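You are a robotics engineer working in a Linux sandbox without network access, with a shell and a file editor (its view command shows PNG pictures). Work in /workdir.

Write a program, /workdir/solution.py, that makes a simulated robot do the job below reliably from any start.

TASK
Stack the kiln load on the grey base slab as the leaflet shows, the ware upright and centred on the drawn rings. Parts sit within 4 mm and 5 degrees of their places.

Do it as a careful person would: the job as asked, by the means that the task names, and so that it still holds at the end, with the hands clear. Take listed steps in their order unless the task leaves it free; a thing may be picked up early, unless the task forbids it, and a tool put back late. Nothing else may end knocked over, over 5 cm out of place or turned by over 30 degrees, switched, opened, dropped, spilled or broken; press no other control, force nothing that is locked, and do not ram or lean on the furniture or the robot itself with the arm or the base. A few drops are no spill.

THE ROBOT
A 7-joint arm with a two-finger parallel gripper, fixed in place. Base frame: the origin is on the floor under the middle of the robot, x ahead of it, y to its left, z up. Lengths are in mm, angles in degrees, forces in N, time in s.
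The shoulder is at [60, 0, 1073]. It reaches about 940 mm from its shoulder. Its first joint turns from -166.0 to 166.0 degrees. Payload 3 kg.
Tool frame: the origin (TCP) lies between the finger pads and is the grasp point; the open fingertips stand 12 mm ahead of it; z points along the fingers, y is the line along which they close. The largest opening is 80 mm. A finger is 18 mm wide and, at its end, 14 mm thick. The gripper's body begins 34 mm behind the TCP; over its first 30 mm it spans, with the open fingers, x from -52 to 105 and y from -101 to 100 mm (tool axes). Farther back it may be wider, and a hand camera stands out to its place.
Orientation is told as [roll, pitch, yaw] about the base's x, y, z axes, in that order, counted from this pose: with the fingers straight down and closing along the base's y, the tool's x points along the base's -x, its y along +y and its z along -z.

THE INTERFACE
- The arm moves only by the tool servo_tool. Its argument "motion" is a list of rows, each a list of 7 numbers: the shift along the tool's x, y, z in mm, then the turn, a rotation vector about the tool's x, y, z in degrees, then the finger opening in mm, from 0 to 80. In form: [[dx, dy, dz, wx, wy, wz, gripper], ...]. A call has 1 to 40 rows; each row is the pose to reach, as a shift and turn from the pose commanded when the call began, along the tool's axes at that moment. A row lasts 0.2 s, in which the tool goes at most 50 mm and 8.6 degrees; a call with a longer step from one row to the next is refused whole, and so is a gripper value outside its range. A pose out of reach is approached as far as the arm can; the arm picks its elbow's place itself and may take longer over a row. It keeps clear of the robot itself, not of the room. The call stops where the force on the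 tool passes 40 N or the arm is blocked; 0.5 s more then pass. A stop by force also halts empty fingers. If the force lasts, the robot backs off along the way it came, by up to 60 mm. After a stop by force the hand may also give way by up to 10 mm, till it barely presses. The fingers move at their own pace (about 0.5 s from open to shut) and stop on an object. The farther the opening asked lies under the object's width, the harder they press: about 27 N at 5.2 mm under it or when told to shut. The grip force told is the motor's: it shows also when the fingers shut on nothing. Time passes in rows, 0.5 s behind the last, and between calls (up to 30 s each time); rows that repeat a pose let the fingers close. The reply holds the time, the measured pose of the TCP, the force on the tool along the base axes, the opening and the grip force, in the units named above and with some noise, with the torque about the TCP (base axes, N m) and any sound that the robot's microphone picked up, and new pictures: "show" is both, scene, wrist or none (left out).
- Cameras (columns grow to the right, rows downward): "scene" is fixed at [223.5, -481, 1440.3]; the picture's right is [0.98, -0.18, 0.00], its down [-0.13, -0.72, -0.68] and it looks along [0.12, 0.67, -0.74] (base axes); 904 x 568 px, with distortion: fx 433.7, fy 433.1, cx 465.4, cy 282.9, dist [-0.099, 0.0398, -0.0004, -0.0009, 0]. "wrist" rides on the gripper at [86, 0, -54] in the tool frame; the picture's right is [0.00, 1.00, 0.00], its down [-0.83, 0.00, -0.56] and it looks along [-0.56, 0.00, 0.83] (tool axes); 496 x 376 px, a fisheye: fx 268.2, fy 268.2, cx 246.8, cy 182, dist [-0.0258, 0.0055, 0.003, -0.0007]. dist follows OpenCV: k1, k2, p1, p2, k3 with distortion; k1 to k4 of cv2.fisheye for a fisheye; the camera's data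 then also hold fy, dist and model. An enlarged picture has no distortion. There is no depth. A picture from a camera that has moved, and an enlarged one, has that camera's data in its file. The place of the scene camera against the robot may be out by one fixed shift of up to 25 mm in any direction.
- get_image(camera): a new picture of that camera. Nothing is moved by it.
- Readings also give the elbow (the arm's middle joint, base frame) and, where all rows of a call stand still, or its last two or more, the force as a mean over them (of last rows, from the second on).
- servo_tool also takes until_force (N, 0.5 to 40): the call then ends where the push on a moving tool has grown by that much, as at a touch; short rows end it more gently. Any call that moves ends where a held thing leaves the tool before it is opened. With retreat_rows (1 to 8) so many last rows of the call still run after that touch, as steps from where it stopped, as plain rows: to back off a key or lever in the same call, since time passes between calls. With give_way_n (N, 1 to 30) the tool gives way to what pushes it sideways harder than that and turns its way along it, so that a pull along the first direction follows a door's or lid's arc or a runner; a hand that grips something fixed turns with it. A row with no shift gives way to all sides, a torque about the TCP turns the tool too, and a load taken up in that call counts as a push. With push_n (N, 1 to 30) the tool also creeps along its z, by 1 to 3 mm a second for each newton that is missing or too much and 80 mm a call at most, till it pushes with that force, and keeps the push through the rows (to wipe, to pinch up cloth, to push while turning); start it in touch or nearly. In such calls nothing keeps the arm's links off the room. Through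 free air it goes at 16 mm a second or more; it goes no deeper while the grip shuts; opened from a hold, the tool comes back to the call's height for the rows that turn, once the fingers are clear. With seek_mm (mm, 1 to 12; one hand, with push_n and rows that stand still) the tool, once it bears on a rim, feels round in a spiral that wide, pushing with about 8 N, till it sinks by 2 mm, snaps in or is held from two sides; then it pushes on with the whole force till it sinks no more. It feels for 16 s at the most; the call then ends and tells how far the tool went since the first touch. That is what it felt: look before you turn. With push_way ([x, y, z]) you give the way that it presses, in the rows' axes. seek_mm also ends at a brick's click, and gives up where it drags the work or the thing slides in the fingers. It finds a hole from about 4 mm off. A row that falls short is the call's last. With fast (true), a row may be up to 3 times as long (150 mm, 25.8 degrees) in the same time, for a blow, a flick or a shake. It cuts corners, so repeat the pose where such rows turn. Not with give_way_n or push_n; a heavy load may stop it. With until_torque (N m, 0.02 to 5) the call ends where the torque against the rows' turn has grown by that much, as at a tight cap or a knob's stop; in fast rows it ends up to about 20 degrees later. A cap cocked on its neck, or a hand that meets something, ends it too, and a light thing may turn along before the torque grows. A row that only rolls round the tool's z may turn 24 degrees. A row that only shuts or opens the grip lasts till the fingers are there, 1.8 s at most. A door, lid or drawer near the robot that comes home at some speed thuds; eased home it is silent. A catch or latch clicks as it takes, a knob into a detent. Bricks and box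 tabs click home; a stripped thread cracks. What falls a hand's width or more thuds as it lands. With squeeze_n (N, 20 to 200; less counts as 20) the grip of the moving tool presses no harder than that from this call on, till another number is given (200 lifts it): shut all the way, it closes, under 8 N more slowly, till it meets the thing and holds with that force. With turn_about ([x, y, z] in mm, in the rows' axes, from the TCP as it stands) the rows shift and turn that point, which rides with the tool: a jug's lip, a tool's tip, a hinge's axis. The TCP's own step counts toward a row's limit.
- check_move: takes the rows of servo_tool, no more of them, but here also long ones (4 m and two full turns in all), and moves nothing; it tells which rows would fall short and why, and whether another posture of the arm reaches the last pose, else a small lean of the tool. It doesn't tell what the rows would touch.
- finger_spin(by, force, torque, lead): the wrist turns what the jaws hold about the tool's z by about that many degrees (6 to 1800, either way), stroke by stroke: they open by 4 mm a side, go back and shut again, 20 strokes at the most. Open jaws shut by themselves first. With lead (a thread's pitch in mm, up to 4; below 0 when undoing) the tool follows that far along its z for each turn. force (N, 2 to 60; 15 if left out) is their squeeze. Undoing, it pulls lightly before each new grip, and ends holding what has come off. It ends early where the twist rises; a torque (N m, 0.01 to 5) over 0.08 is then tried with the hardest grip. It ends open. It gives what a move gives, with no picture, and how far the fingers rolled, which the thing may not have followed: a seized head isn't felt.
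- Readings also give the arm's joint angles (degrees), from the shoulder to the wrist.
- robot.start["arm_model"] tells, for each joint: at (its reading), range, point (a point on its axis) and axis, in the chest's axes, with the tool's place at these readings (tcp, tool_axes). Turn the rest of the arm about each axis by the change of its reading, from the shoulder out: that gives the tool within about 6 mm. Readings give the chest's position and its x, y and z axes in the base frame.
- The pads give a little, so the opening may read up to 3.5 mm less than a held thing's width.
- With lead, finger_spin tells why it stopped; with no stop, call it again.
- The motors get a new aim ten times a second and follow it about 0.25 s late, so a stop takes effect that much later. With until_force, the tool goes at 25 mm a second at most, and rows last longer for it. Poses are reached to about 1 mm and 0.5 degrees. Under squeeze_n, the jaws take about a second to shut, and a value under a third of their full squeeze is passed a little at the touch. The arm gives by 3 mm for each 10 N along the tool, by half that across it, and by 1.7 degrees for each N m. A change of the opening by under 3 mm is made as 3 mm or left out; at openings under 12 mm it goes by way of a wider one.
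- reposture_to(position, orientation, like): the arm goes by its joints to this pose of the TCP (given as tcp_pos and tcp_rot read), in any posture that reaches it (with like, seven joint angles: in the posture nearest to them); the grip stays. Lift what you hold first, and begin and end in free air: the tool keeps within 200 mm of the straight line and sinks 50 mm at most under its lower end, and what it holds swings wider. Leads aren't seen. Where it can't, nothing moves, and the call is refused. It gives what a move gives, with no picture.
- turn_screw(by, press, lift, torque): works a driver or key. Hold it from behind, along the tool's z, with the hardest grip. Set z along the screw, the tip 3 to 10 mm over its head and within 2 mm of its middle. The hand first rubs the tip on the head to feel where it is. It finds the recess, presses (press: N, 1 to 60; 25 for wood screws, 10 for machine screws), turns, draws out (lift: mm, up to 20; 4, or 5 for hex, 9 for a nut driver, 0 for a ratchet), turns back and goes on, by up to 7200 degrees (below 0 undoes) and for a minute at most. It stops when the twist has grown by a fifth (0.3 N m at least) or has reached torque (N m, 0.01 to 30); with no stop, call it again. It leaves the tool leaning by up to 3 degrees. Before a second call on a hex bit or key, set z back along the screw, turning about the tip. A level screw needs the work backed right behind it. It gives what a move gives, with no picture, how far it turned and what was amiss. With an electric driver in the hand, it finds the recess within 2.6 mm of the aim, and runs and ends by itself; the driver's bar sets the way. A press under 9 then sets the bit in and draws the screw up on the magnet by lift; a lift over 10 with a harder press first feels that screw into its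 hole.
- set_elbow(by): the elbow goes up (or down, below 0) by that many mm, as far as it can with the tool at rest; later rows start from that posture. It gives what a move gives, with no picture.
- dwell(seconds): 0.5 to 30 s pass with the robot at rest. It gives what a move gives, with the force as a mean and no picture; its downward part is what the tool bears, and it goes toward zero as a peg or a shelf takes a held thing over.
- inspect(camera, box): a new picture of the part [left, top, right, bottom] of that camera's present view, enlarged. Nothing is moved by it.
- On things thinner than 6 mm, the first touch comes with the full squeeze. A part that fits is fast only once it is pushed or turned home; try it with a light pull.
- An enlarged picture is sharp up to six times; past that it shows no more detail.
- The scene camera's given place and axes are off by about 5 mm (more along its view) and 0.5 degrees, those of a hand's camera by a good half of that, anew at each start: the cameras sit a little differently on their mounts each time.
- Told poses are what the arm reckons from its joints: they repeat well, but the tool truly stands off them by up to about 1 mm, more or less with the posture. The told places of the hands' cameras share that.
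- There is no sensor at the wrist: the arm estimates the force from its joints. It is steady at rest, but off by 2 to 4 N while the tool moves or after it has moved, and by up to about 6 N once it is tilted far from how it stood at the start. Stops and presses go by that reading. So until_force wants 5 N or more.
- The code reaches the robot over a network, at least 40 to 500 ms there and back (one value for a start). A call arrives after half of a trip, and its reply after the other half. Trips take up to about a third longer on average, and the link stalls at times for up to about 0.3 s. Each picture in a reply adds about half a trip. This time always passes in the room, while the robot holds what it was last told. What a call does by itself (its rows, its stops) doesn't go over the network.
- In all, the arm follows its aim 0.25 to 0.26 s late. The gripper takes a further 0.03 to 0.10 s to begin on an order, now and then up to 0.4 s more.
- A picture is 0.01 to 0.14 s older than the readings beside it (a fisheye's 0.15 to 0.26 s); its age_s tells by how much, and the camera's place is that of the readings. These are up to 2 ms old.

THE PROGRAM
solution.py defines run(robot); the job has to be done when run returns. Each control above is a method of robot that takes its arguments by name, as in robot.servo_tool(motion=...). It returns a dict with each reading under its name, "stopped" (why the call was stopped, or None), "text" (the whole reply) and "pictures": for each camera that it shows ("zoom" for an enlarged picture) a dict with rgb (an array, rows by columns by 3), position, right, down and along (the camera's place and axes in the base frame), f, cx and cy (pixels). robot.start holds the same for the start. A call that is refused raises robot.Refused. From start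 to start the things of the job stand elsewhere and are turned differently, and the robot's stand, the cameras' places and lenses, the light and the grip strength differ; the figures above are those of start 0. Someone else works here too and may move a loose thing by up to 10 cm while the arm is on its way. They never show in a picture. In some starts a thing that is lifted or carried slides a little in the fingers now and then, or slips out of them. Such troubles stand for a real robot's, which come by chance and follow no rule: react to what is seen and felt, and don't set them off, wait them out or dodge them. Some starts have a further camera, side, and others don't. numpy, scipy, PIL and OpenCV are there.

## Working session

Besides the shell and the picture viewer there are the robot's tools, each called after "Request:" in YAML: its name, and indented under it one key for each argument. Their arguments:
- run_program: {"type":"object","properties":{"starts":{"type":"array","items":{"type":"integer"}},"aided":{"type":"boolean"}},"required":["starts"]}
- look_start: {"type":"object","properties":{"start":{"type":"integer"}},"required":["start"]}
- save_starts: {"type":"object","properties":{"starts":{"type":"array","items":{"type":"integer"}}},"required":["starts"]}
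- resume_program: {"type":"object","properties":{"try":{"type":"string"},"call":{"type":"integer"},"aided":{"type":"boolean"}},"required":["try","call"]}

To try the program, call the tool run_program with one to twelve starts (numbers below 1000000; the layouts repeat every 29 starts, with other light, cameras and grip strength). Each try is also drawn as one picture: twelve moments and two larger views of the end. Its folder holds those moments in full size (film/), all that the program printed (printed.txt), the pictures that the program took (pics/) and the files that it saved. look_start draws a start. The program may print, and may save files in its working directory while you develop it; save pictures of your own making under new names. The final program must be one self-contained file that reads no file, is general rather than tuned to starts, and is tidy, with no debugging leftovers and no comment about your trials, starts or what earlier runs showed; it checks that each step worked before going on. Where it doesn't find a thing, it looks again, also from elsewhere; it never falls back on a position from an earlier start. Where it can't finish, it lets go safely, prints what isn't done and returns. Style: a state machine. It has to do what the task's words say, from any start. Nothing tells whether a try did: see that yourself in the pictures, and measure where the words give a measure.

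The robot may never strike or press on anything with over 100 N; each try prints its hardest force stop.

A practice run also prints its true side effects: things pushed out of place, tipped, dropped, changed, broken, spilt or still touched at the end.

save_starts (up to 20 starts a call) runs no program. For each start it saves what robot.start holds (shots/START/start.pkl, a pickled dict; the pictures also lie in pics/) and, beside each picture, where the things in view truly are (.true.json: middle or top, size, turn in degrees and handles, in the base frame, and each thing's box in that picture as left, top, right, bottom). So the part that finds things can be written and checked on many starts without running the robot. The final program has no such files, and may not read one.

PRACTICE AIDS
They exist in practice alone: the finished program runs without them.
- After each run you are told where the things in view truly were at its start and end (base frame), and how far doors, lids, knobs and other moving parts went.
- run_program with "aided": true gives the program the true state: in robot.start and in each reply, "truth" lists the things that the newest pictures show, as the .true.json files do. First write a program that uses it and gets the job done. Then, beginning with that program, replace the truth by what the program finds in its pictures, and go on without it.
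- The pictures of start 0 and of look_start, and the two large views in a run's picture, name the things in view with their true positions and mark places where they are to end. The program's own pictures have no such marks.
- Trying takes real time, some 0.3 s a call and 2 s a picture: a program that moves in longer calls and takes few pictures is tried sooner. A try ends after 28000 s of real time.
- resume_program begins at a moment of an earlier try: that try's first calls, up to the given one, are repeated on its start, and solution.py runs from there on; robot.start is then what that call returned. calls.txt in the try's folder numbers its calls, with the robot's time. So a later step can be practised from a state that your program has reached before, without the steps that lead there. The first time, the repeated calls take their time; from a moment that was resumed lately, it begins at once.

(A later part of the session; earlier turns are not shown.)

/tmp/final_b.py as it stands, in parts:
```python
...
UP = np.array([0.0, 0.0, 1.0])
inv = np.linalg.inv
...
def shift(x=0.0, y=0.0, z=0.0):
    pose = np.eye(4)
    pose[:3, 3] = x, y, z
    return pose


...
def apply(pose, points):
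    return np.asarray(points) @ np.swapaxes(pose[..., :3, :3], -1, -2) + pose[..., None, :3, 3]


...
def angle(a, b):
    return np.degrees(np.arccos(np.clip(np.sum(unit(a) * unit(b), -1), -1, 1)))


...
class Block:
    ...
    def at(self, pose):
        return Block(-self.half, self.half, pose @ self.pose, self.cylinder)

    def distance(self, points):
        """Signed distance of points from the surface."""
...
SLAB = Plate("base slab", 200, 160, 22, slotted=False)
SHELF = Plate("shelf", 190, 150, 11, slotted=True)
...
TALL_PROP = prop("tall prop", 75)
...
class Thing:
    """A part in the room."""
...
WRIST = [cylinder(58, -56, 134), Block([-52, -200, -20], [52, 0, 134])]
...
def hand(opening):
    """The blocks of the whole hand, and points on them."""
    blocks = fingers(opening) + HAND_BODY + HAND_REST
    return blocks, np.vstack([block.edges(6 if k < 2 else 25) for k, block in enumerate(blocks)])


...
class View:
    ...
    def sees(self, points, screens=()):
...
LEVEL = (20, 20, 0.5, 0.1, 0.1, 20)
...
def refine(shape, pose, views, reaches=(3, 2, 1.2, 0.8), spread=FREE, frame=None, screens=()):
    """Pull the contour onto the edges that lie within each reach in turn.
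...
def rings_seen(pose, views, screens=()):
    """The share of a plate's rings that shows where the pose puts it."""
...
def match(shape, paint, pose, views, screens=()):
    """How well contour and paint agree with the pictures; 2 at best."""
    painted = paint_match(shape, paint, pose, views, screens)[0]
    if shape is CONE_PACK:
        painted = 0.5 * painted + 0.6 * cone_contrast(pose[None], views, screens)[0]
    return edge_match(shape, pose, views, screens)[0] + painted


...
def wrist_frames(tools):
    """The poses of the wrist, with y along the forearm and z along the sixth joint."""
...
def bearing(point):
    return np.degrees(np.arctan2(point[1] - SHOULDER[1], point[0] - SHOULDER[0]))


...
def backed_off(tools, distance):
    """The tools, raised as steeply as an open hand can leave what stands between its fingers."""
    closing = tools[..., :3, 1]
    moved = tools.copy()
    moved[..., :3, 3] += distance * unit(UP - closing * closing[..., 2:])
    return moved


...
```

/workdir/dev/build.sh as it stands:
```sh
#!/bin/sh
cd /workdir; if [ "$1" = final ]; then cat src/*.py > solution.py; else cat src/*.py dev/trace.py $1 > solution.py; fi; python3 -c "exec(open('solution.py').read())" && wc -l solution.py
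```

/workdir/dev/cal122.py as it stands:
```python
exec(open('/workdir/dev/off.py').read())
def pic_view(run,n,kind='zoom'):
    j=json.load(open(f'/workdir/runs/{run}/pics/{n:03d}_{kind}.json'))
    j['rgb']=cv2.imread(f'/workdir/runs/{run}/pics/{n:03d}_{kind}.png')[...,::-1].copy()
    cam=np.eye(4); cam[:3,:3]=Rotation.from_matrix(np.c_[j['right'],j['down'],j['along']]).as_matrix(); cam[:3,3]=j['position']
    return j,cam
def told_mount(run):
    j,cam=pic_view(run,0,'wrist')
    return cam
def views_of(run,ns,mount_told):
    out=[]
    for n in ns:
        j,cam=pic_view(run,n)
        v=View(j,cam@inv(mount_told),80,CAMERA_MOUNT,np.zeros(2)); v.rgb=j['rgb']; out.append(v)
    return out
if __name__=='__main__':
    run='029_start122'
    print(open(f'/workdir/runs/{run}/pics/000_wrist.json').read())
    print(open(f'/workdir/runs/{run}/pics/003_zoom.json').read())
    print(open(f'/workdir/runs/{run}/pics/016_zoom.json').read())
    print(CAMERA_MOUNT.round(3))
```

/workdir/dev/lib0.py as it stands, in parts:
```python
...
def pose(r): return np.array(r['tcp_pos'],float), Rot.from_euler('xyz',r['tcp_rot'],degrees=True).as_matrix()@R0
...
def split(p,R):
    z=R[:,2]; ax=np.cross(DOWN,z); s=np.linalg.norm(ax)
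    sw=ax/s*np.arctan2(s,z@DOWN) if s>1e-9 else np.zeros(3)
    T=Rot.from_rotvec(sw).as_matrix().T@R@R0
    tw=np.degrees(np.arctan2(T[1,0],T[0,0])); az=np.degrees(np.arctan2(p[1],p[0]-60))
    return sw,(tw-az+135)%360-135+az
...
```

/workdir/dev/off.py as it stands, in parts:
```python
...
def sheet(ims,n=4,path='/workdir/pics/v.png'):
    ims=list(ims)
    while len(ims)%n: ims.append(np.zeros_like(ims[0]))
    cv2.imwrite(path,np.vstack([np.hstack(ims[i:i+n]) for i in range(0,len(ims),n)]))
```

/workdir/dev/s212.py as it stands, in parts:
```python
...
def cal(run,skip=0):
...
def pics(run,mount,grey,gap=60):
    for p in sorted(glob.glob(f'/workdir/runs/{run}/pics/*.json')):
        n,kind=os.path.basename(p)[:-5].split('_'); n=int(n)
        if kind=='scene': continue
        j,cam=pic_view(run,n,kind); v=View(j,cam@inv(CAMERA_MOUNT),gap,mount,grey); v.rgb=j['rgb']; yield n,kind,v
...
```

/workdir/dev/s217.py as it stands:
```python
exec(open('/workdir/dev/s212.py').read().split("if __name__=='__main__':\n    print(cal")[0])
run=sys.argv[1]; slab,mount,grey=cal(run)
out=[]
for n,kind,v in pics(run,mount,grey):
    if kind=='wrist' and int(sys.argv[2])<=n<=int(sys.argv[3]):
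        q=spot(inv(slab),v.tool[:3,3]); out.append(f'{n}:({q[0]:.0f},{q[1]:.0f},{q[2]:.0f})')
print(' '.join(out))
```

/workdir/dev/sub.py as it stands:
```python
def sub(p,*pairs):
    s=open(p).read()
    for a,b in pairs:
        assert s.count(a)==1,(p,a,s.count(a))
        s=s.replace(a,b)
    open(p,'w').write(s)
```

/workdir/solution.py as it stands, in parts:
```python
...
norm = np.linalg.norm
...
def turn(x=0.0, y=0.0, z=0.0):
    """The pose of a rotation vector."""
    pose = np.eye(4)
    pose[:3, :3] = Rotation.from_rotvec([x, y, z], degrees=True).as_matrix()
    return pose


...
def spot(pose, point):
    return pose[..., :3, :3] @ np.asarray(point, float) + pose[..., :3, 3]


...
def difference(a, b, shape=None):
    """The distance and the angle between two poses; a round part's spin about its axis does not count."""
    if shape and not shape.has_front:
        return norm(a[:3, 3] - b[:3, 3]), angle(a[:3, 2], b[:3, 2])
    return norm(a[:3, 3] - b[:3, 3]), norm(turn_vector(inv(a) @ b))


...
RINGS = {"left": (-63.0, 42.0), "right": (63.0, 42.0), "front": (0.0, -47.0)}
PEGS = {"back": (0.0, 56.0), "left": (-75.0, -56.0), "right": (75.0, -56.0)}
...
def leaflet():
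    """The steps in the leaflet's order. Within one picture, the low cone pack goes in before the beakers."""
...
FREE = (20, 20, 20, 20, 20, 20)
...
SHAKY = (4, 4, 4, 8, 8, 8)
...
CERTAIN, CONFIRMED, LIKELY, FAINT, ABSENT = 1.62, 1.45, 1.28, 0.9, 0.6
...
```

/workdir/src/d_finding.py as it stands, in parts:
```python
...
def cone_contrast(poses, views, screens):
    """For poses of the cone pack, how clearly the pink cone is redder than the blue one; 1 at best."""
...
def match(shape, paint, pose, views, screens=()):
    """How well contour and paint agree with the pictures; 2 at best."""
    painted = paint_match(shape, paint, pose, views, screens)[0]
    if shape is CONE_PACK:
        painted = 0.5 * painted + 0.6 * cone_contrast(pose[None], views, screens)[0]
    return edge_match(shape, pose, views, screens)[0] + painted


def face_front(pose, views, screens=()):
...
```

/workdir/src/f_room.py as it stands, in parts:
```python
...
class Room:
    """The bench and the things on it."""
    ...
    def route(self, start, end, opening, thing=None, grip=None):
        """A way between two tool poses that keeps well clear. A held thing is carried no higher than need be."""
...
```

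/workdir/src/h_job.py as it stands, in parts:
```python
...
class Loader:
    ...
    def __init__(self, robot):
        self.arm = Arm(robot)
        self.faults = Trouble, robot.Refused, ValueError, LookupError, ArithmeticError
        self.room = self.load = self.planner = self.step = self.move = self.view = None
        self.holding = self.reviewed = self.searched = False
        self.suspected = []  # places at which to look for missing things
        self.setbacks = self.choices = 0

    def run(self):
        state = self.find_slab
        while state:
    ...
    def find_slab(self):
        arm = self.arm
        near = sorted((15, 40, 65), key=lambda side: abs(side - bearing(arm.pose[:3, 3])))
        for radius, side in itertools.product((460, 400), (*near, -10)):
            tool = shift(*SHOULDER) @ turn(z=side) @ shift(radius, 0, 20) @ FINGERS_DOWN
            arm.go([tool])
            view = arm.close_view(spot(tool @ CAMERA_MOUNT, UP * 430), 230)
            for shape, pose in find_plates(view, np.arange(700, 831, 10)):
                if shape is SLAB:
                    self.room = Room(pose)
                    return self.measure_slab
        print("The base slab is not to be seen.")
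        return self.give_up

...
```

```bash
cd /workdir && python3 - <<'E'
exec(open('dev/sub.py').read())
sub('src/d_finding.py',('''        painted = 0.5 * painted + 0.6 * cone_contrast(pose[None], views, screens)[0]
''','''        painted = 0.5 * painted + 0.6 * cone_contrast(pose[None], views, screens)[0]
    elif shape is SHELF:
        painted = max(painted, rings_seen(pose, views, screens))
'''))
sub('src/h_job.py',('''        near = sorted((15, 40, 65), key=lambda side: abs(side - bearing(arm.pose[:3, 3])))
        for radius, side in itertools.product((460, 400), (*near, -10)):
''','''        for radius, side in self.lookouts:
'''),
('''                if shape is SLAB:
''','''                if shape is SLAB and rings_seen(pose, [view]) > 0.7:
'''),
('''        self.setbacks = self.choices = 0
''','''        self.setbacks = self.choices = 0
        near = sorted((15, 40, 65), key=lambda side: abs(side - bearing(self.arm.pose[:3, 3])))
        self.lookouts = itertools.product((460, 400, 490, 430), (*near, -10))  # used up as they are tried
'''))
E
python3 dev/s217.py 030_start215 150 330; python3 - <<'E'
L=[l.split() for l in open('/workdir/runs/030_start215/calls.txt') if l[0].isdigit()]
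print(''.join({'servo_tool':'s','get_image':'G','inspect':'Z','check_move':'c','set_elbow':'e','reposture_to':'R'}[l[3]] for l in L))
E
ls runs/030_start215/pics | grep zoom.png | cut -c1-3 | tr '\n' ' '
```

```text
152:(0,-47,40) 161:(0,-48,92) 169:(315,31,76) 172:(315,31,6) 181:(-1,0,91) 187:(-1,-0,133) 191:(370,-206,117) 194:(371,-205,46) 201:(1,56,148) 209:(-0,56,200) 212:(328,-179,115) 215:(329,-178,46) 222:(-74,-56,148) 228:(-75,-56,200) 231:(302,-117,117) 235:(302,-116,46) 241:(76,-56,149) 248:(75,-56,200) 258:(0,-57,151) 261:(1,-56,80) 267:(340,-159,16) 275:(340,-158,68) 278:(340,-151,66) 281:(341,-152,-5) 287:(-1,51,140) 294:(-1,51,193) 297:(239,-194,64) 300:(240,-193,-6) 307:(-63,42,96) 313:(-62,42,148) 316:(-3,-141,66) 319:(-1,-141,-3) 326:(65,39,99)
GsZsZsZsZsZsZsZsZsZsZcsGssGsssssGsssssGcsGssGsssssGsssssGcsGssGsssssGssssssGcsGssGsssssGsssssGcsGssGsssssGsssssGccsGssGsssssGsssssssGsZsZcsGssGsssssssGsssssGcsGssGsssssGssssssGcsGssGsssssGsssssGcsGssGsssssGsssssGsZsZccsGssGsssssGssssssGcsGssGsssssGsssssGcsGssGsssssGsssssGcsGssGsssssGsssssssGcsGssGsssssGsssssGsZsZcsGssGssssssGsssssssGsZsZcsGssGssssssGsssssssGsZsZcsGssGssssssGsssssGcsGssGsssssGssssssGsZsZs
003 006 008 011 014 017 019 022 024 027 163 165 250 252 355 357 381 383 407 409 451 453 
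```

```bash
cd /workdir && python3 - <<'E'
import cv2,glob,numpy as np
ims=[]
for n in (187,201,209,222,228,241,248,250):
    p=glob.glob(f'runs/030_start215/pics/{n}_*.png')[0]; im=cv2.resize(cv2.imread(p),(372,282)); cv2.putText(im,str(n),(50,25),0,.7,(0,255,255),2); ims.append(im)
cv2.imwrite('pics/v.png',np.vstack([np.hstack(ims[:4]),np.hstack(ims[4:])]))
E
```

```text
(no output)
```

View /workdir/pics/v.png

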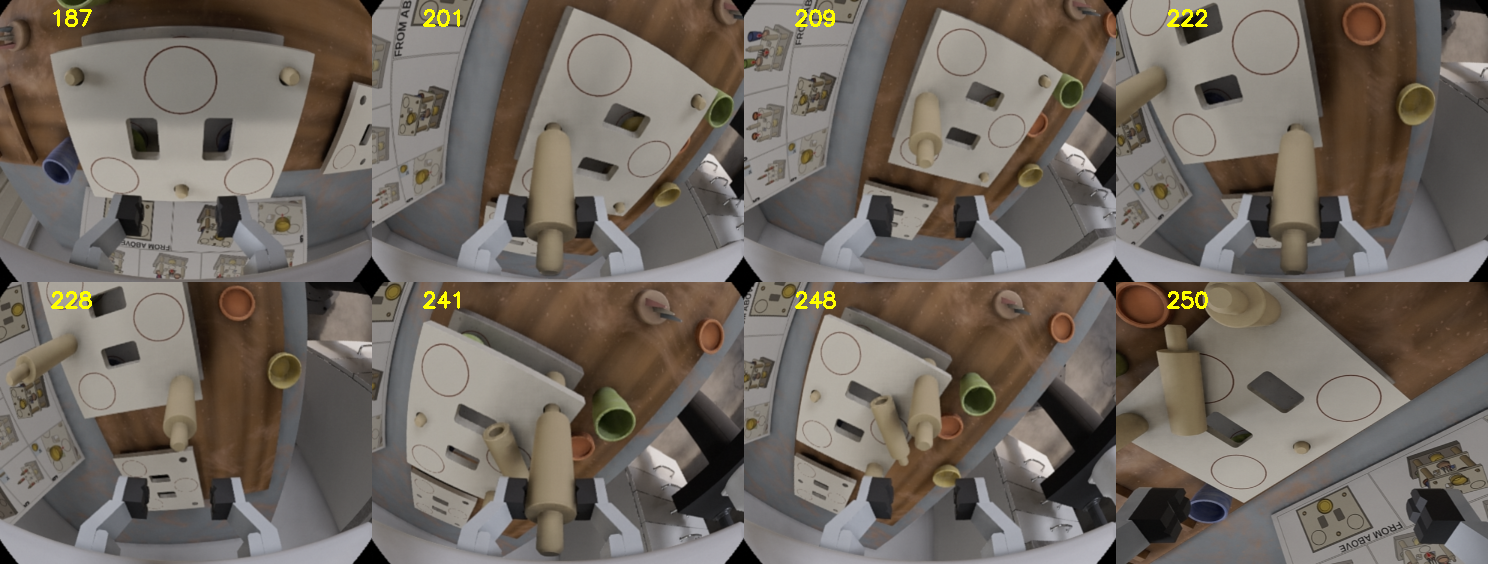

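```bash
cd /workdir && cat > dev/s215.py <<'E'
exec(open('/workdir/dev/s212.py').read().split("if __name__=='__main__':\n    print(cal")[0])
run='030_start215'; slab,mount,grey=cal(run)
V={n:v for n,k,v in pics(run,mount,grey,34) if n in (222,228,231,235,241)}
back=Thing(TALL_PROP,'buff',slab@shift(0,56,61)); left=Thing(TALL_PROP,'buff',slab@shift(-75,-56,61))
room=Room(slab,[back,left,Thing(SHELF,'grey',slab@shift(0,0,61))],True)
held=Thing(TALL_PROP,'buff',slab@shift(302,-116,-22)); grip=inv(V[235].tool)@held.pose
skin=apply(back.pose,TALL_PROP.skin)
for name,a,b,ld in (('to pick',V[228].tool,V[231].tool,()),('carry',shift(z=25)@V[235].tool,backed_off(V[241].tool,15),(held,grip))):
    tools=np.array([a]+room.route(a,b,34,*ld))
    d=[min(bl.at(t).distance(skin).min() for bl in hand(34)[0]) for t in tools]
    w=[min(bl.at(t).distance(skin).min() for bl in WRIST) for t in wrist_frames(tools)]
    print(name,'hand',round(min(d)),'wrist',round(min(w)))
for n,v in V.items(): print(n,'lean',round(angle(v.tool[:3,2],-UP)),'sees back prop',v.sees(apply(back.pose,TALL_PROP.core)).mean().round(2),match(TALL_PROP,'buff',refine(TALL_PROP,back.pose,[v],spread=LEVEL),[v]).round(2))
ims=[cv2.resize(V[n].rgb[...,::-1],(372,282)) for n in (231,235)]
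cv2.imwrite('/workdir/pics/v.png',np.hstack(ims))
E
python3 dev/s215.py; ls runs/030_start215/film | tr '\n' ' '; awk '$1>=190 && $1<=214' runs/030_start215/calls.txt | tr '\n' ';'
```

```text
to pick hand 81 wrist 249
carry hand 51 wrist 223
222 lean 0 sees back prop 0.53 1.79
228 lean 0 sees back prop 1.0 1.73
231 lean 0 sees back prop 0.0 0.58
235 lean 0 sees back prop 0.0 0.0
241 lean 0 sees back prop 1.0 0.16
00_0s.png 01_29s.png 02_76s.png 03_115s.png 04_148s.png 05_184s.png 06_235s.png 07_291s.png 08_363s.png 09_531s.png 10_657s.png 11_806s.png 190 368.9 s servo_tool;191 370.0 s servo_tool;192 371.3 s servo_tool;193 373.9 s servo_tool;194 374.1 s get_image;195 374.9 s check_move;196 378.9 s servo_tool;197 379.1 s get_image;198 381.1 s servo_tool;199 383.6 s servo_tool;200 383.8 s get_image;201 391.1 s servo_tool;202 392.2 s servo_tool;203 393.7 s servo_tool;204 396.7 s servo_tool;205 398.3 s servo_tool;206 398.5 s get_image;207 400.4 s servo_tool;208 402.9 s servo_tool;209 404.1 s servo_tool;210 405.2 s servo_tool;211 407.7 s servo_tool;212 408.0 s get_image;213 413.9 s servo_tool;214 414.1 s inspect;
```

View /workdir/pics/v.png

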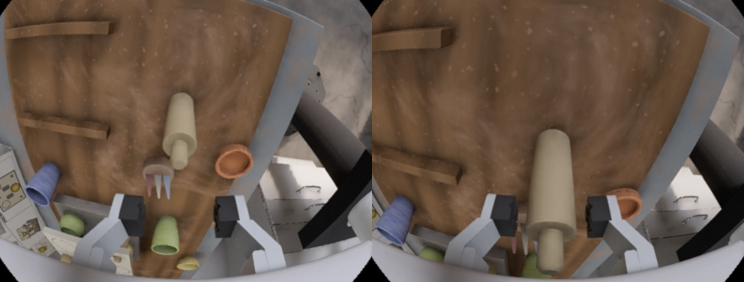

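```bash
cd /workdir && cat > dev/s212b.py <<'E'
exec(open('/workdir/dev/s212.py').read().split("if __name__=='__main__':\n    print(cal")[0])
run='030_start212'; slab,mount,grey=cal(run); pose=slab@shift(315,30,0.5)
for n,k,v in pics(run,mount,grey,43):
    if n in (391,404,418,446):
        p=refine(SHELF,pose,[v],(6,4,2,1),FREE)
        print(n,'there',round(match(SHELF,'grey',p,[v]),2),'wrong by 30 mm',round(match(SHELF,'grey',refine(SHELF,p@shift(20,22,0),[v],spread=LEVEL),[v]),2),'bar',LIKELY)
E
python3 dev/s212b.py && dev/build.sh final && awk 'length>120' solution.py | wc -l && cp solution.py /tmp/final_c.py
```

```text
391 there 1.79 wrong by 30 mm 0.72 bar 1.28
404 there 1.78 wrong by 30 mm 0.71 bar 1.28
418 there 1.55 wrong by 30 mm 0.74 bar 1.28
446 there 1.55 wrong by 30 mm 0.78 bar 1.28
1832 solution.py
0
```

Request:
run_program:
  starts: [305,308,309,310,311,313,314,315,317,296]

```text
start 305: the program ran to its end; ended at 750 s after 476 calls; force stops 0; side effects: none; picture: runs/031_start305/film.png
truly, at the start (base frame, mm): short kiln prop middle [79.0, 718.0, 777.0], turned 127.0 degrees; short kiln prop middle [185.0, 707.0, 777.0], turned 149.0 degrees; short kiln prop middle [49.0, 768.0, 777.0], turned 86.0 degrees; slotted kiln shelf middle [216.0, 845.0, 763.0], turned -45.0 degrees; tall kiln prop middle [536.0, 255.0, 789.0], turned -52.0 degrees; tall kiln prop middle [489.0, 385.0, 789.0], turned 118.0 degrees; tall kiln prop middle [608.0, 214.0, 789.0], turned -8.0 degrees; slotted kiln shelf middle [661.0, 400.0, 763.0], turned -45.0 degrees; unfired pinch pot middle [136.0, 637.0, 759.0], turned -127.0 degrees; unfired pinch pot middle [308.0, 393.0, 752.0], turned -126.0 degrees; unfired pinch pot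 middle [319.0, 736.0, 759.0], turned -70.0 degrees; drip saucer middle [283.0, 530.0, 748.0], turned -45.0 degrees; unfired beaker middle [418.0, 326.0, 771.0], turned -42.0 degrees; drip saucer middle [401.0, 418.0, 748.0], turned 28.0 degrees; unfired beaker middle [595.0, 564.0, 771.0], turned -46.0 degrees; cone pack middle [547.0, 477.0, 767.0], turned -113.0 degrees
truly, at the end (base frame, mm): slotted kiln shelf middle [418.0, 601.0, 905.0], turned -45.0 degrees; tall kiln prop middle [430.0, 509.0, 872.0], turned -26.0 degrees; tall kiln prop middle [456.0, 642.0, 872.0], turned 134.0 degrees; tall kiln prop middle [325.0, 615.0, 872.0], turned 36.0 degrees; slotted kiln shelf middle [418.0, 601.0, 819.0], turned -45.0 degrees; unfired pinch pot middle [383.0, 569.0, 781.0], turned -95.0 degrees; drip saucer middle [491.0, 587.0, 831.0], turned -50.0 degrees; unfired beaker middle [402.0, 675.0, 859.0], turned -17.0 degrees; drip saucer middle [402.0, 675.0, 831.0], turned 113.0 degrees; unfired beaker middle [491.0, 587.0, 859.0], turned -1.0 degrees; cone pack middle [383.0, 567.0, 850.0], turned -44.0 degrees; unfired salt dish middle [385.0, 568.0, 923.0], turned 152.0 degrees; base slab middle [417.0, 601.0, 757.0], turned -45.0 degrees; kiln stack board middle [385.0, 569.0, 744.0], turned -45.0 degrees
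grip: the arm stopped short (stopped in row 4: the held thing left the tool; the commanded pose is now the measured one)
grip: the arm stopped short (stopped in row 4: the held thing left the tool; the commanded pose is now the measured one)
grip: the arm stopped short (stopped in row 4: the held thing left the tool; the commanded pose is now the measured one)
The kiln load is stacked.

start 308: the program ran to its end; ended at 586 s after 379 calls; force stops 0; side effects: none; picture: runs/031_start308/film.png
truly, at the start (base frame, mm): short kiln prop middle [445.0, 530.0, 777.0], turned 60.0 degrees; short kiln prop middle [458.0, 437.0, 777.0], turned 106.0 degrees; short kiln prop middle [507.0, 532.0, 777.0], turned 13.0 degrees; slotted kiln shelf middle [650.0, 445.0, 763.0], turned -90.0 degrees; tall kiln prop middle [438.0, -284.0, 789.0], turned 119.0 degrees; tall kiln prop middle [533.0, -258.0, 789.0], turned -37.0 degrees; tall kiln prop middle [430.0, -148.0, 789.0], turned -149.0 degrees; slotted kiln shelf middle [650.0, -185.0, 763.0], turned -90.0 degrees; unfired pinch pot middle [507.0, 348.0, 759.0], turned 56.0 degrees; unfired pinch pot middle [417.0, 357.0, 760.0], turned 176.0 degrees; unfired pinch pot middle [690.0, 290.0, 759.0], turned -90.0 degrees; drip saucer middle [442.0, -42.0, 748.0], turned -100.0 degrees; unfired beaker middle [593.0, -17.0, 771.0], turned -85.0 degrees; drip saucer middle [481.0, 147.0, 748.0], turned -69.0 degrees; unfired beaker middle [449.0, -214.0, 771.0], turned -38.0 degrees; cone pack middle [515.0, -57.0, 767.0], turned 20.0 degrees
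truly, at the end (base frame, mm): short kiln prop middle [564.0, 205.0, 799.0], turned -17.0 degrees; slotted kiln shelf middle [620.0, 130.0, 819.0], turned -90.0 degrees; tall kiln prop middle [565.0, 205.0, 872.0], turned 179.0 degrees; tall kiln prop middle [676.0, 130.0, 872.0], turned 3.0 degrees; tall kiln prop middle [565.0, 56.0, 872.0], turned -119.0 degrees; slotted kiln shelf middle [621.0, 130.0, 905.0], turned -90.0 degrees; unfired pinch pot middle [661.0, 193.0, 781.0], turned 36.0 degrees; drip saucer middle [662.0, 194.0, 831.0], turned -80.0 degrees; unfired beaker middle [662.0, 194.0, 859.0], turned -55.0 degrees; drip saucer middle [663.0, 67.0, 831.0], turned -39.0 degrees; unfired beaker middle [663.0, 67.0, 859.0], turned 2.0 degrees; cone pack middle [573.0, 130.0, 850.0], turned -89.0 degrees; unfired salt dish middle [575.0, 130.0, 923.0], turned -59.0 degrees; base slab middle [620.0, 130.0, 757.0], turned -90.0 degrees; kiln stack board middle [575.0, 130.0, 744.0], turned -90.0 degrees
The kiln load is stacked.

start 309: the program ran to its end; ended at 661 s after 398 calls; force stops 0; side effects: none; picture: runs/031_start309/film.png
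truly, at the start (base frame, mm): short kiln prop middle [533.0, 62.0, 777.0], turned 3.0 degrees; short kiln prop middle [572.0, 433.0, 777.0], turned -61.0 degrees; short kiln prop middle [487.0, 454.0, 777.0], turned 98.0 degrees; slotted kiln shelf middle [700.0, 395.0, 763.0], turned -90.0 degrees; tall kiln prop middle [499.0, -336.0, 789.0], turned -78.0 degrees; tall kiln prop middle [461.0, -229.0, 789.0], turned 64.0 degrees; tall kiln prop middle [508.0, -264.0, 789.0], turned -70.0 degrees; slotted kiln shelf middle [700.0, -235.0, 763.0], turned -90.0 degrees; unfired pinch pot middle [443.0, 135.0, 752.0], turned -119.0 degrees; unfired pinch pot middle [444.0, -40.0, 752.0], turned -24.0 degrees; unfired pinch pot middle [740.0, 240.0, 759.0], turned -90.0 degrees; drip saucer middle [453.0, 55.0, 746.0], turned -40.0 degrees; unfired beaker middle [481.0, -148.0, 771.0], turned -127.0 degrees; drip saucer middle [569.0, 265.0, 748.0], turned 109.0 degrees; unfired beaker middle [772.0, -82.0, 771.0], turned -90.0 degrees; cone pack middle [643.0, -68.0, 767.0], turned -111.0 degrees
truly, at the end (base frame, mm): short kiln prop middle [614.0, 155.0, 799.0], turned 13.0 degrees; short kiln prop middle [614.0, 5.0, 799.0], turned -102.0 degrees; slotted kiln shelf middle [669.0, 80.0, 819.0], turned -90.0 degrees; tall kiln prop middle [615.0, 155.0, 872.0], turned -28.0 degrees; tall kiln prop middle [614.0, 4.0, 872.0], turned 94.0 degrees; tall kiln prop middle [726.0, 80.0, 872.0], turned -30.0 degrees; slotted kiln shelf middle [669.0, 80.0, 905.0], turned -90.0 degrees; unfired pinch pot middle [712.0, 16.0, 782.0], turned -49.0 degrees; unfired pinch pot middle [623.0, 80.0, 781.0], turned -60.0 degrees; drip saucer middle [713.0, 17.0, 831.0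], turned -88.0 degrees; unfired beaker middle [711.0, 142.0, 859.0], turned -96.0 degrees; drip saucer middle [712.0, 143.0, 831.0], turned 89.0 degrees; unfired beaker middle [712.0, 16.0, 859.0], turned -50.0 degrees; cone pack middle [622.0, 79.0, 850.0], turned -91.0 degrees; unfired salt dish middle [623.0, 80.0, 923.0], turned -165.0 degrees; base slab middle [670.0, 80.0, 757.0], turned -90.0 degrees
approach: a beaker is not where it was
The kiln load is stacked.

start 310: the program ran to its end; ended at 620 s after 406 calls; force stops 0; side effects: none; picture: runs/031_start310/film.png
truly, at the start (base frame, mm): short kiln prop middle [16.0, 579.0, 777.0], turned -67.0 degrees; short kiln prop middle [57.0, 600.0, 777.0], turned 148.0 degrees; short kiln prop middle [-9.0, 711.0, 777.0], turned 56.0 degrees; slotted kiln shelf middle [110.0, 810.0, 763.0], turned -45.0 degrees; tall kiln prop middle [191.0, 393.0, 789.0], turned 11.0 degrees; tall kiln prop middle [414.0, 175.0, 789.0], turned -3.0 degrees; tall kiln prop middle [462.0, 204.0, 789.0], turned 180.0 degrees; slotted kiln shelf middle [555.0, 364.0, 763.0], turned -45.0 degrees; unfired pinch pot middle [187.0, 668.0, 759.0], turned -45.0 degrees; unfired pinch pot middle [101.0, 512.0, 760.0], turned 93.0 degrees; unfired pinch pot middle [250.0, 713.0, 759.0], turned -112.0 degrees; drip saucer middle [298.0, 271.0, 745.0], turned -141.0 degrees; unfired beaker middle [412.0, 421.0, 771.0], turned -82.0 degrees; drip saucer middle [83.0, 664.0, 748.0], turned 179.0 degrees; unfired beaker middle [455.0, 475.0, 771.0], turned 46.0 degrees; cone pack middle [210.0, 483.0, 767.0], turned -163.0 degrees
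truly, at the end (base frame, mm): slotted kiln shelf middle [311.0, 566.0, 905.0], turned -45.0 degrees; tall kiln prop middle [350.0, 605.0, 872.0], turned 6.0 degrees; tall kiln prop middle [326.0, 474.0, 872.0], turned 31.0 degrees; tall kiln prop middle [219.0, 580.0, 872.0], turned -135.0 degrees; slotted kiln shelf middle [312.0, 566.0, 819.0], turned -45.0 degrees; drip saucer middle [386.0, 551.0, 831.0], turned 178.0 degrees; unfired beaker middle [295.0, 639.0, 859.0], turned -6.0 degrees; drip saucer middle [295.0, 639.0, 831.0], turned 165.0 degrees; cone pack middle [278.0, 532.0, 850.0], turned -44.0 degrees; unfired salt dish middle [278.0, 534.0, 923.0], turned -64.0 degrees; base slab middle [311.0, 566.0, 757.0], turned -45.0 degrees; kiln stack board middle [279.0, 534.0, 744.0], turned -45.0 degrees
The kiln load is stacked.

start 311: the program ran to its end; ended at 717 s after 424 calls; force stops 0; side effects: none; picture: runs/031_start311/film.png
truly, at the start (base frame, mm): short kiln prop middle [3.0, 659.0, 777.0], turned -86.0 degrees; short kiln prop middle [286.0, 676.0, 777.0], turned -29.0 degrees; short kiln prop middle [-22.0, 704.0, 777.0], turned -149.0 degrees; slotted kiln shelf middle [74.0, 774.0, 763.0], turned -45.0 degrees; tall kiln prop middle [274.0, 280.0, 789.0], turned 171.0 degrees; tall kiln prop middle [387.0, 228.0, 789.0], turned -63.0 degrees; tall kiln prop middle [256.0, 365.0, 789.0], turned 117.0 degrees; slotted kiln shelf middle [520.0, 329.0, 763.0], turned -45.0 degrees; unfired pinch pot middle [-93.0, 637.0, 759.0], turned -12.0 degrees; unfired pinch pot middle [191.0, 443.0, 760.0], turned -132.0 degrees; unfired pinch pot middle [207.0, 709.0, 759.0], turned 38.0 degrees; drip saucer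 middle [102.0, 417.0, 748.0], turned 176.0 degrees; unfired beaker middle [429.0, 438.0, 771.0], turned 113.0 degrees; drip saucer middle [190.0, 343.0, 748.0], turned 151.0 degrees; unfired beaker middle [456.0, 190.0, 771.0], turned -22.0 degrees; cone pack middle [314.0, 324.0, 767.0], turned -96.0 degrees
truly, at the end (base frame, mm): slotted kiln shelf middle [275.0, 531.0, 905.0], turned -45.0 degrees; tall kiln prop middle [183.0, 544.0, 872.0], turned -164.0 degrees; tall kiln prop middle [289.0, 439.0, 872.0], turned -38.0 degrees; tall kiln prop middle [315.0, 571.0, 872.0], turned 122.0 degrees; slotted kiln shelf middle [275.0, 531.0, 819.0], turned -45.0 degrees; drip saucer middle [260.0, 605.0, 831.0], turned 161.0 degrees; unfired beaker middle [261.0, 606.0, 859.0], turned 138.0 degrees; drip saucer middle [350.0, 517.0, 831.0], turned 146.0 degrees; unfired beaker middle [350.0, 517.0, 859.0], turned 13.0 degrees; cone pack middle [242.0, 498.0, 850.0], turned -45.0 degrees; unfired salt dish middle [243.0, 497.0, 923.0], turned -42.0 degrees; base slab middle [276.0, 530.0, 757.0], turned -45.0 degrees; kiln stack board middle [244.0, 499.0, 744.0], turned -45.0 degrees; kiln stack leaflet middle [444.0, 714.0, 863.0], turned -48.0 degrees
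approach: a pot is not where it was
carry: the arm stopped short (stopped in row 4: the held thing left the tool; the commanded pose is now the measured one)
carry: the arm stopped short (stopped in row 4: the held thing left the tool; the commanded pose is now the measured one)
The kiln load is stacked.

start 313: the program ran to its end; ended at 631 s after 377 calls; force stops 0; side effects: none; picture: runs/031_start313/film.png
truly, at the start (base frame, mm): short kiln prop middle [543.0, 369.0, 777.0], turned -165.0 degrees; short kiln prop middle [504.0, 214.0, 777.0], turned 147.0 degrees; short kiln prop middle [576.0, 585.0, 777.0], turned 26.0 degrees; slotted kiln shelf middle [700.0, 495.0, 763.0], turned -90.0 degrees; tall kiln prop middle [520.0, 57.0, 789.0], turned -15.0 degrees; tall kiln prop middle [518.0, -123.0, 789.0], turned -150.0 degrees; tall kiln prop middle [663.0, 25.0, 789.0], turned -93.0 degrees; slotted kiln shelf middle [700.0, -135.0, 763.0], turned -90.0 degrees; unfired pinch pot middle [499.0, 460.0, 759.0], turned 2.0 degrees; unfired pinch pot middle [489.0, 590.0, 760.0], turned -8.0 degrees; unfired pinch pot middle [705.0, 349.0, 759.0], turned -38.0 degrees; drip saucer middle [452.0, 365.0, 745.0], turned -9.0 degrees; unfired beaker middle [483.0, -178.0, 771.0], turned 0.0 degrees; drip saucer middle [554.0, 136.0, 748.0], turned -89.0 degrees; unfired beaker middle [740.0, 20.0, 771.0], turned -90.0 degrees; cone pack middle [556.0, -44.0, 767.0], turned 10.0 degrees
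truly, at the end (base frame, mm): short kiln prop middle [614.0, 256.0, 799.0], turned -175.0 degrees; short kiln prop middle [614.0, 105.0, 799.0], turned -14.0 degrees; slotted kiln shelf middle [671.0, 180.0, 905.0], turned -90.0 degrees; tall kiln prop middle [615.0, 255.0, 872.0], turned 5.0 degrees; tall kiln prop middle [727.0, 181.0, 872.0], turned -120.0 degrees; tall kiln prop middle [614.0, 105.0, 872.0], turned -84.0 degrees; slotted kiln shelf middle [670.0, 180.0, 819.0], turned -90.0 degrees; unfired pinch pot middle [712.0, 244.0, 781.0], turned -23.0 degrees; unfired pinch pot middle [622.0, 181.0, 781.0], turned -47.0 degrees; drip saucer middle [713.0, 243.0, 831.0], turned 21.0 degrees; unfired beaker middle [713.0, 242.0, 859.0], turned 45.0 degrees; drip saucer middle [712.0, 117.0, 831.0], turned -50.0 degrees; unfired beaker middle [712.0, 117.0, 859.0], turned -30.0 degrees; cone pack middle [623.0, 180.0, 850.0], turned -89.0 degrees; unfired salt dish middle [624.0, 180.0, 923.0], turned 88.0 degrees; base slab middle [670.0, 180.0, 757.0], turned -90.0 degrees
grip: a beaker is not where it was
The kiln load is stacked.

start 314: the program ran to its end; ended at 570 s after 373 calls; force stops 0; side effects: none; picture: runs/031_start314/film.png
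truly, at the start (base frame, mm): short kiln prop middle [459.0, 395.0, 777.0], turned 80.0 degrees; short kiln prop middle [451.0, 450.0, 777.0], turned 26.0 degrees; short kiln prop middle [433.0, 344.0, 777.0], turned -169.0 degrees; slotted kiln shelf middle [650.0, 445.0, 763.0], turned -90.0 degrees; tall kiln prop middle [486.0, 98.0, 789.0], turned -66.0 degrees; tall kiln prop middle [457.0, -152.0, 789.0], turned 143.0 degrees; tall kiln prop middle [471.0, -238.0, 789.0], turned -107.0 degrees; slotted kiln shelf middle [650.0, -185.0, 763.0], turned -90.0 degrees; unfired pinch pot middle [416.0, 161.0, 759.0], turned -85.0 degrees; unfired pinch pot middle [531.0, 305.0, 760.0], turned -105.0 degrees; unfired pinch pot middle [721.0, 283.0, 759.0], turned -96.0 degrees; drip saucer middle [401.0, 61.0, 745.0], turned -80.0 degrees; unfired beaker middle [626.0, -15.0, 771.0], turned 157.0 degrees; drip saucer middle [516.0, -65.0, 748.0], turned 104.0 degrees; unfired beaker middle [690.0, -30.0, 771.0], turned -90.0 degrees; cone pack middle [420.0, -49.0, 767.0], turned -23.0 degrees
truly, at the end (base frame, mm): short kiln prop middle [564.0, 205.0, 799.0], turned 60.0 degrees; short kiln prop middle [564.0, 55.0, 799.0], turned -14.0 degrees; short kiln prop middle [676.0, 130.0, 799.0], turned 161.0 degrees; slotted kiln shelf middle [620.0, 130.0, 819.0], turned -90.0 degrees; tall kiln prop middle [676.0, 130.0, 872.0], turned -65.0 degrees; tall kiln prop middle [564.0, 55.0, 872.0], turned 173.0 degrees; tall kiln prop middle [564.0, 206.0, 872.0], turned -56.0 degrees; slotted kiln shelf middle [620.0, 130.0, 905.0], turned -90.0 degrees; unfired pinch pot middle [663.0, 194.0, 781.0], turned -95.0 degrees; unfired pinch pot middle [573.0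, 130.0, 781.0], turned -56.0 degrees; drip saucer middle [661.0, 68.0, 831.0], turned -120.0 degrees; unfired beaker middle [663.0, 193.0, 859.0], turned 176.0 degrees; drip saucer middle [662.0, 193.0, 831.0], turned -165.0 degrees; unfired beaker middle [661.0, 68.0, 859.0], turned -40.0 degrees; cone pack middle [572.0, 130.0, 850.0], turned -91.0 degrees; unfired salt dish middle [573.0, 130.0, 923.0], turned 117.0 degrees
The kiln load is stacked.

start 315: the program ran to its end; ended at 622 s after 389 calls; force stops 0; side effects: none; picture: runs/031_start315/film.png
truly, at the start (base frame, mm): short kiln prop middle [9.0, 667.0, 777.0], turned 162.0 degrees; short kiln prop middle [71.0, 682.0, 777.0], turned -146.0 degrees; short kiln prop middle [91.0, 601.0, 777.0], turned 51.0 degrees; slotted kiln shelf middle [145.0, 845.0, 763.0], turned -45.0 degrees; tall kiln prop middle [454.0, 371.0, 789.0], turned -110.0 degrees; tall kiln prop middle [407.0, 404.0, 789.0], turned 170.0 degrees; tall kiln prop middle [515.0, 189.0, 789.0], turned 165.0 degrees; slotted kiln shelf middle [590.0, 400.0, 763.0], turned -45.0 degrees; unfired pinch pot middle [260.0, 722.0, 759.0], turned -111.0 degrees; unfired pinch pot middle [191.0, 435.0, 752.0], turned -112.0 degrees; unfired pinch pot middle [17.0, 794.0, 759.0], turned 151.0 degrees; drip saucer middle [399.0, 300.0, 748.0], turned -50.0 degrees; unfired beaker middle [449.0, 477.0, 771.0], turned -45.0 degrees; drip saucer middle [279.0, 386.0, 748.0], turned 31.0 degrees; unfired beaker middle [513.0, 519.0, 771.0], turned -77.0 degrees; cone pack middle [443.0, 234.0, 767.0], turned -45.0 degrees
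truly, at the end (base frame, mm): slotted kiln shelf middle [346.0, 600.0, 905.0], turned -45.0 degrees; tall kiln prop middle [254.0, 614.0, 872.0], turned -85.0 degrees; tall kiln prop middle [386.0, 641.0, 872.0], turned -175.0 degrees; tall kiln prop middle [360.0, 508.0, 872.0], turned -159.0 degrees; slotted kiln shelf middle [346.0, 602.0, 819.0], turned -45.0 degrees; drip saucer middle [331.0, 676.0, 831.0], turned -25.0 degrees; unfired beaker middle [332.0, 674.0, 859.0], turned -30.0 degrees; drip saucer middle [421.0, 587.0, 831.0], turned 34.0 degrees; unfired beaker middle [420.0, 587.0, 859.0], turned -92.0 degrees; cone pack middle [314.0, 568.0, 850.0], turned -45.0 degrees; unfired salt dish middle [314.0, 568.0, 923.0], turned 130.0 degrees; base slab middle [346.0, 601.0, 757.0], turned -45.0 degrees; kiln stack board middle [315.0, 569.0, 744.0], turned -45.0 degrees
grip: the arm stopped short (stopped in row 1: the force on the tool changed by as much as was asked; the commanded pose now lies on the row's line, as far along as the tool got)
The kiln load is stacked.

start 317: the program ran to its end; ended at 614 s after 379 calls; force stops 0; side effects: none; picture: runs/031_start317/film.png
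truly, at the start (base frame, mm): short kiln prop middle [127.0, 581.0, 777.0], turned 167.0 degrees; short kiln prop middle [155.0, 426.0, 777.0], turned -24.0 degrees; short kiln prop middle [25.0, 702.0, 777.0], turned 170.0 degrees; slotted kiln shelf middle [145.0, 774.0, 763.0], turned -45.0 degrees; tall kiln prop middle [375.0, 308.0, 789.0], turned -164.0 degrees; tall kiln prop middle [578.0, 175.0, 789.0], turned -160.0 degrees; tall kiln prop middle [339.0, 245.0, 789.0], turned -118.0 degrees; slotted kiln shelf middle [590.0, 329.0, 763.0], turned -45.0 degrees; unfired pinch pot middle [-36.0, 638.0, 759.0], turned 131.0 degrees; unfired pinch pot middle [293.0, 366.0, 760.0], turned -163.0 degrees; unfired pinch pot middle [284.0, 682.0, 759.0], turned -14.0 degrees; drip saucer middle [242.0, 434.0, 748.0], turned -57.0 degrees; unfired beaker middle [407.0, 377.0, 771.0], turned -43.0 degrees; drip saucer middle [111.0, 494.0, 748.0], turned 145.0 degrees; unfired beaker middle [507.0, 433.0, 771.0], turned -138.0 degrees; cone pack middle [472.0, 158.0, 767.0], turned -81.0 degrees
truly, at the end (base frame, mm): slotted kiln shelf middle [346.0, 530.0, 819.0], turned -45.0 degrees; tall kiln prop middle [387.0, 571.0, 872.0], turned -149.0 degrees; tall kiln prop middle [255.0, 545.0, 872.0], turned -105.0 degrees; tall kiln prop middle [360.0, 438.0, 873.0], turned -103.0 degrees; slotted kiln shelf middle [346.0, 531.0, 905.0], turned -45.0 degrees; drip saucer middle [421.0, 516.0, 831.0], turned -32.0 degrees; unfired beaker middle [331.0, 604.0, 859.0], turned 2.0 degrees; drip saucer middle [332.0, 605.0, 831.0], turned 129.0 degrees; unfired beaker middle [421.0, 516.0, 859.0], turned -153.0 degrees; cone pack middle [314.0, 498.0, 850.0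], turned -45.0 degrees; unfired salt dish middle [314.0, 499.0, 923.0], turned -102.0 degrees; base slab middle [346.0, 530.0, 757.0], turned -45.0 degrees; kiln stack board middle [315.0, 499.0, 744.0], turned -45.0 degrees
The kiln load is stacked.

start 296: the program ran to its end; ended at 911 s after 499 calls; force stops 0; side effects: none; picture: runs/031_start296/film.png
truly, at the start (base frame, mm): short kiln prop middle [559.0, 698.0, 742.0], turned -3.0 degrees; short kiln prop middle [588.0, 270.0, 777.0], turned -163.0 degrees; short kiln prop middle [601.0, 351.0, 777.0], turned 106.0 degrees; slotted kiln shelf middle [750.0, 545.0, 763.0], turned -90.0 degrees; tall kiln prop middle [565.0, -136.0, 789.0], turned -136.0 degrees; tall kiln prop middle [646.0, 86.0, 789.0], turned -78.0 degrees; tall kiln prop middle [611.0, -47.0, 789.0], turned -50.0 degrees; slotted kiln shelf middle [750.0, -85.0, 763.0], turned -90.0 degrees; unfired pinch pot middle [628.0, 517.0, 759.0], turned -164.0 degrees; unfired pinch pot middle [545.0, 515.0, 760.0], turned 29.0 degrees; unfired pinch pot middle [541.0, 444.0, 759.0], turned 174.0 degrees; drip saucer middle [786.0, 424.0, 748.0], turned -84.0 degrees; unfired beaker middle [548.0, 85.0, 771.0], turned 175.0 degrees; drip saucer middle [505.0, 254.0, 747.0], turned 50.0 degrees; unfired beaker middle [821.0, 80.0, 771.0], turned 25.0 degrees; cone pack middle [706.0, 92.0, 767.0], turned 14.0 degrees
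truly, at the end (base frame, mm): short kiln prop middle [664.0, 155.0, 799.0], turned -139.0 degrees; short kiln prop middle [665.0, 306.0, 799.0], turned 96.0 degrees; slotted kiln shelf middle [720.0, 231.0, 819.0], turned -90.0 degrees; tall kiln prop middle [664.0, 155.0, 872.0], turned -107.0 degrees; tall kiln prop middle [776.0, 230.0, 872.0], turned -69.0 degrees; tall kiln prop middle [665.0, 306.0, 872.0], turned -21.0 degrees; slotted kiln shelf middle [720.0, 230.0, 905.0], turned -90.0 degrees; unfired pinch pot middle [764.0, 292.0, 781.0], turned -164.0 degrees; unfired pinch pot middle [673.0, 231.0, 781.0], turned 154.0 degrees; drip saucer middle [762.0, 293.0, 831.0], turned -115.0 degrees; unfired beaker middle [762.0, 292.0, 859.0], turned -175.0 degrees; drip saucer middle [762.0, 168.0, 831.0], turned -16.0 degrees; unfired beaker middle [762.0, 167.0, 859.0], turned 65.0 degrees; cone pack middle [673.0, 231.0, 850.0], turned -90.0 degrees; unfired salt dish middle [674.0, 232.0, 923.0], turned -29.0 degrees; base slab middle [720.0, 230.0, 757.0], turned -90.0 degrees
The kiln load is stacked.
```

```bash
cd /workdir && cmp solution.py runs/031_start296/solution.py && echo same && cat > dev/score031.py <<'E'
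exec(open('/workdir/dev/s212.py').read().split("if __name__=='__main__':\n    print(cal")[0])
END={305:((417,601,-45),[(418,601,905),(430,509,872),(456,642,872),(325,615,872),(418,601,819),(383,569,781),(491,587,831),(402,675,859),(402,675,831),(491,587,859),(383,567,850),(385,568,923)]),
308:((620,130,-90),[(564,205,799),(620,130,819),(565,205,872),(676,130,872),(565,56,872),(621,130,905),(661,193,781),(662,194,831),(662,194,859),(663,67,831),(663,67,859),(573,130,850),(575,130,923)]),
309:((670,80,-90),[(614,155,799),(614,5,799),(669,80,819),(615,155,872),(614,4,872),(726,80,872),(669,80,905),(712,16,782),(623,80,781),(713,17,831),(711,142,859),(712,143,831),(712,16,859),(622,79,850),(623,80,923)]),
310:((311,566,-45),[(311,566,905),(350,605,872),(326,474,872),(219,580,872),(312,566,819),(386,551,831),(295,639,859),(295,639,831),(278,532,850),(278,534,923)]),
311:((276,530,-45),[(275,531,905),(183,544,872),(289,439,872),(315,571,872),(275,531,819),(260,605,831),(261,606,859),(350,517,831),(350,517,859),(242,498,850),(243,497,923)]),
313:((670,180,-90),[(614,256,799),(614,105,799),(671,180,905),(615,255,872),(727,181,872),(614,105,872),(670,180,819),(712,244,781),(622,181,781),(713,243,831),(713,242,859),(712,117,831),(712,117,859),(623,180,850),(624,180,923)]),
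314:((620,130,-90),[(564,205,799),(564,55,799),(676,130,799),(620,130,819),(676,130,872),(564,55,872),(564,206,872),(620,130,905),(663,194,781),(573,130,781),(661,68,831),(663,193,859),(662,193,831),(661,68,859),(572,130,850),(573,130,923)]),
315:((346,601,-45),[(346,600,905),(254,614,872),(386,641,872),(360,508,872),(346,602,819),(331,676,831),(332,674,859),(421,587,831),(420,587,859),(314,568,850),(314,568,923)]),
317:((346,530,-45),[(346,530,819),(387,571,872),(255,545,872),(360,438,873),(346,531,905),(421,516,831),(331,604,859),(332,605,831),(421,516,859),(314,498,850),(314,499,923)]),
296:((720,230,-90),[(664,155,799),(665,306,799),(720,231,819),(664,155,872),(776,230,872),(665,306,872),(720,230,905),(764,292,781),(673,231,781),(762,293,831),(762,292,859),(762,168,831),(762,167,859),(673,231,850),(674,232,923)])}
R,P=RINGS,list(PEGS.values())
places=[(*p,z) for p in P for z in (799,872)]+[(*r,781) for r in R.values()]+[(0,0,819),(0,0,905),(*R['front'],850),(*R['front'],923)]+[(*R[k],z) for k in ('left','right') for z in (831,859)]
ims=[[],[]]
for st,((x,y,a),pts) in END.items():
    want=apply(shift(x,y,0)@turn(z=a),np.array(places,float))
    worst=max(norm(want-p,axis=1).min() for p in pts)
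    run=f'031_start{st}'; slab,mount,grey=cal(run); steps=leaflet()
    zs=[(n,v) for n,k,v in pics(run,mount,grey,80) if k=='zoom' and norm(spot(v.camera,[0,0,0])[:2]-slab[:2,3])<200]
    res=[]
    for row,(sel,floor) in enumerate(((steps[:6],0),(steps[7:15],61))):
        best=None
        for (n1,v1),(n2,v2) in zip(zs,zs[1:]):
            if n2-n1>4: continue
            fits=[]
            for s in sel:
                scr=[b for o in sel if o is not s for b in Thing(*o.kind,slab@o.place).blocks]
                p=refine(s.shape,slab@s.place,[v1,v2],(4,3,2,1.2,.8),SHAKY,screens=scr)
                fits.append((match(s.shape,s.colour,p,[v1,v2],scr),*difference(p,slab@s.place,s.shape)))
            f=np.array(fits)
            if f[:,0].min()>1.2: best=(n1,v1,f)
        if best is None: res.append('none'); ims[row].append(np.zeros((250,250,3),np.uint8)); continue
        res.append(f'pic {best[0]} worst {best[2][:,1].max():.1f} mm {best[2][:,2].max():.1f} deg')
        im=cv2.resize(best[1].rgb[...,::-1],(250,250)); im=np.clip(im*(115/im.mean()),0,255).astype(np.uint8); cv2.putText(im,str(st),(5,20),0,.7,(0,255,255),2); ims[row].append(im)
    print(st,len(pts),f'listed, worst {worst:.1f} mm | lower:',res[0],'| upper:',res[1])
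sheet(ims[0]+ims[1],5)
E
python3 dev/score031.py
```

```text
same
305 12 listed, worst 1.5 mm | lower: pic 228 worst 3.2 mm 2.8 deg | upper: none
308 13 listed, worst 2.0 mm | lower: pic 175 worst 1.6 mm 3.4 deg | upper: none
309 15 listed, worst 1.4 mm | lower: pic 184 worst 1.2 mm 2.4 deg | upper: pic 398 worst 3.0 mm 9.4 deg
310 10 listed, worst 1.7 mm | lower: pic 169 worst 2.2 mm 1.9 deg | upper: none
311 11 listed, worst 1.9 mm | lower: pic 223 worst 1.5 mm 2.1 deg | upper: none
313 15 listed, worst 1.4 mm | lower: pic 164 worst 1.7 mm 3.5 deg | upper: none
314 16 listed, worst 1.4 mm | lower: pic 166 worst 1.3 mm 3.2 deg | upper: none
315 11 listed, worst 1.5 mm | lower: pic 167 worst 2.9 mm 1.5 deg | upper: none
317 11 listed, worst 2.6 mm | lower: pic 170 worst 3.8 mm 4.2 deg | upper: none
296 15 listed, worst 2.2 mm | lower: pic 277 worst 2.7 mm 2.1 deg | upper: none
```

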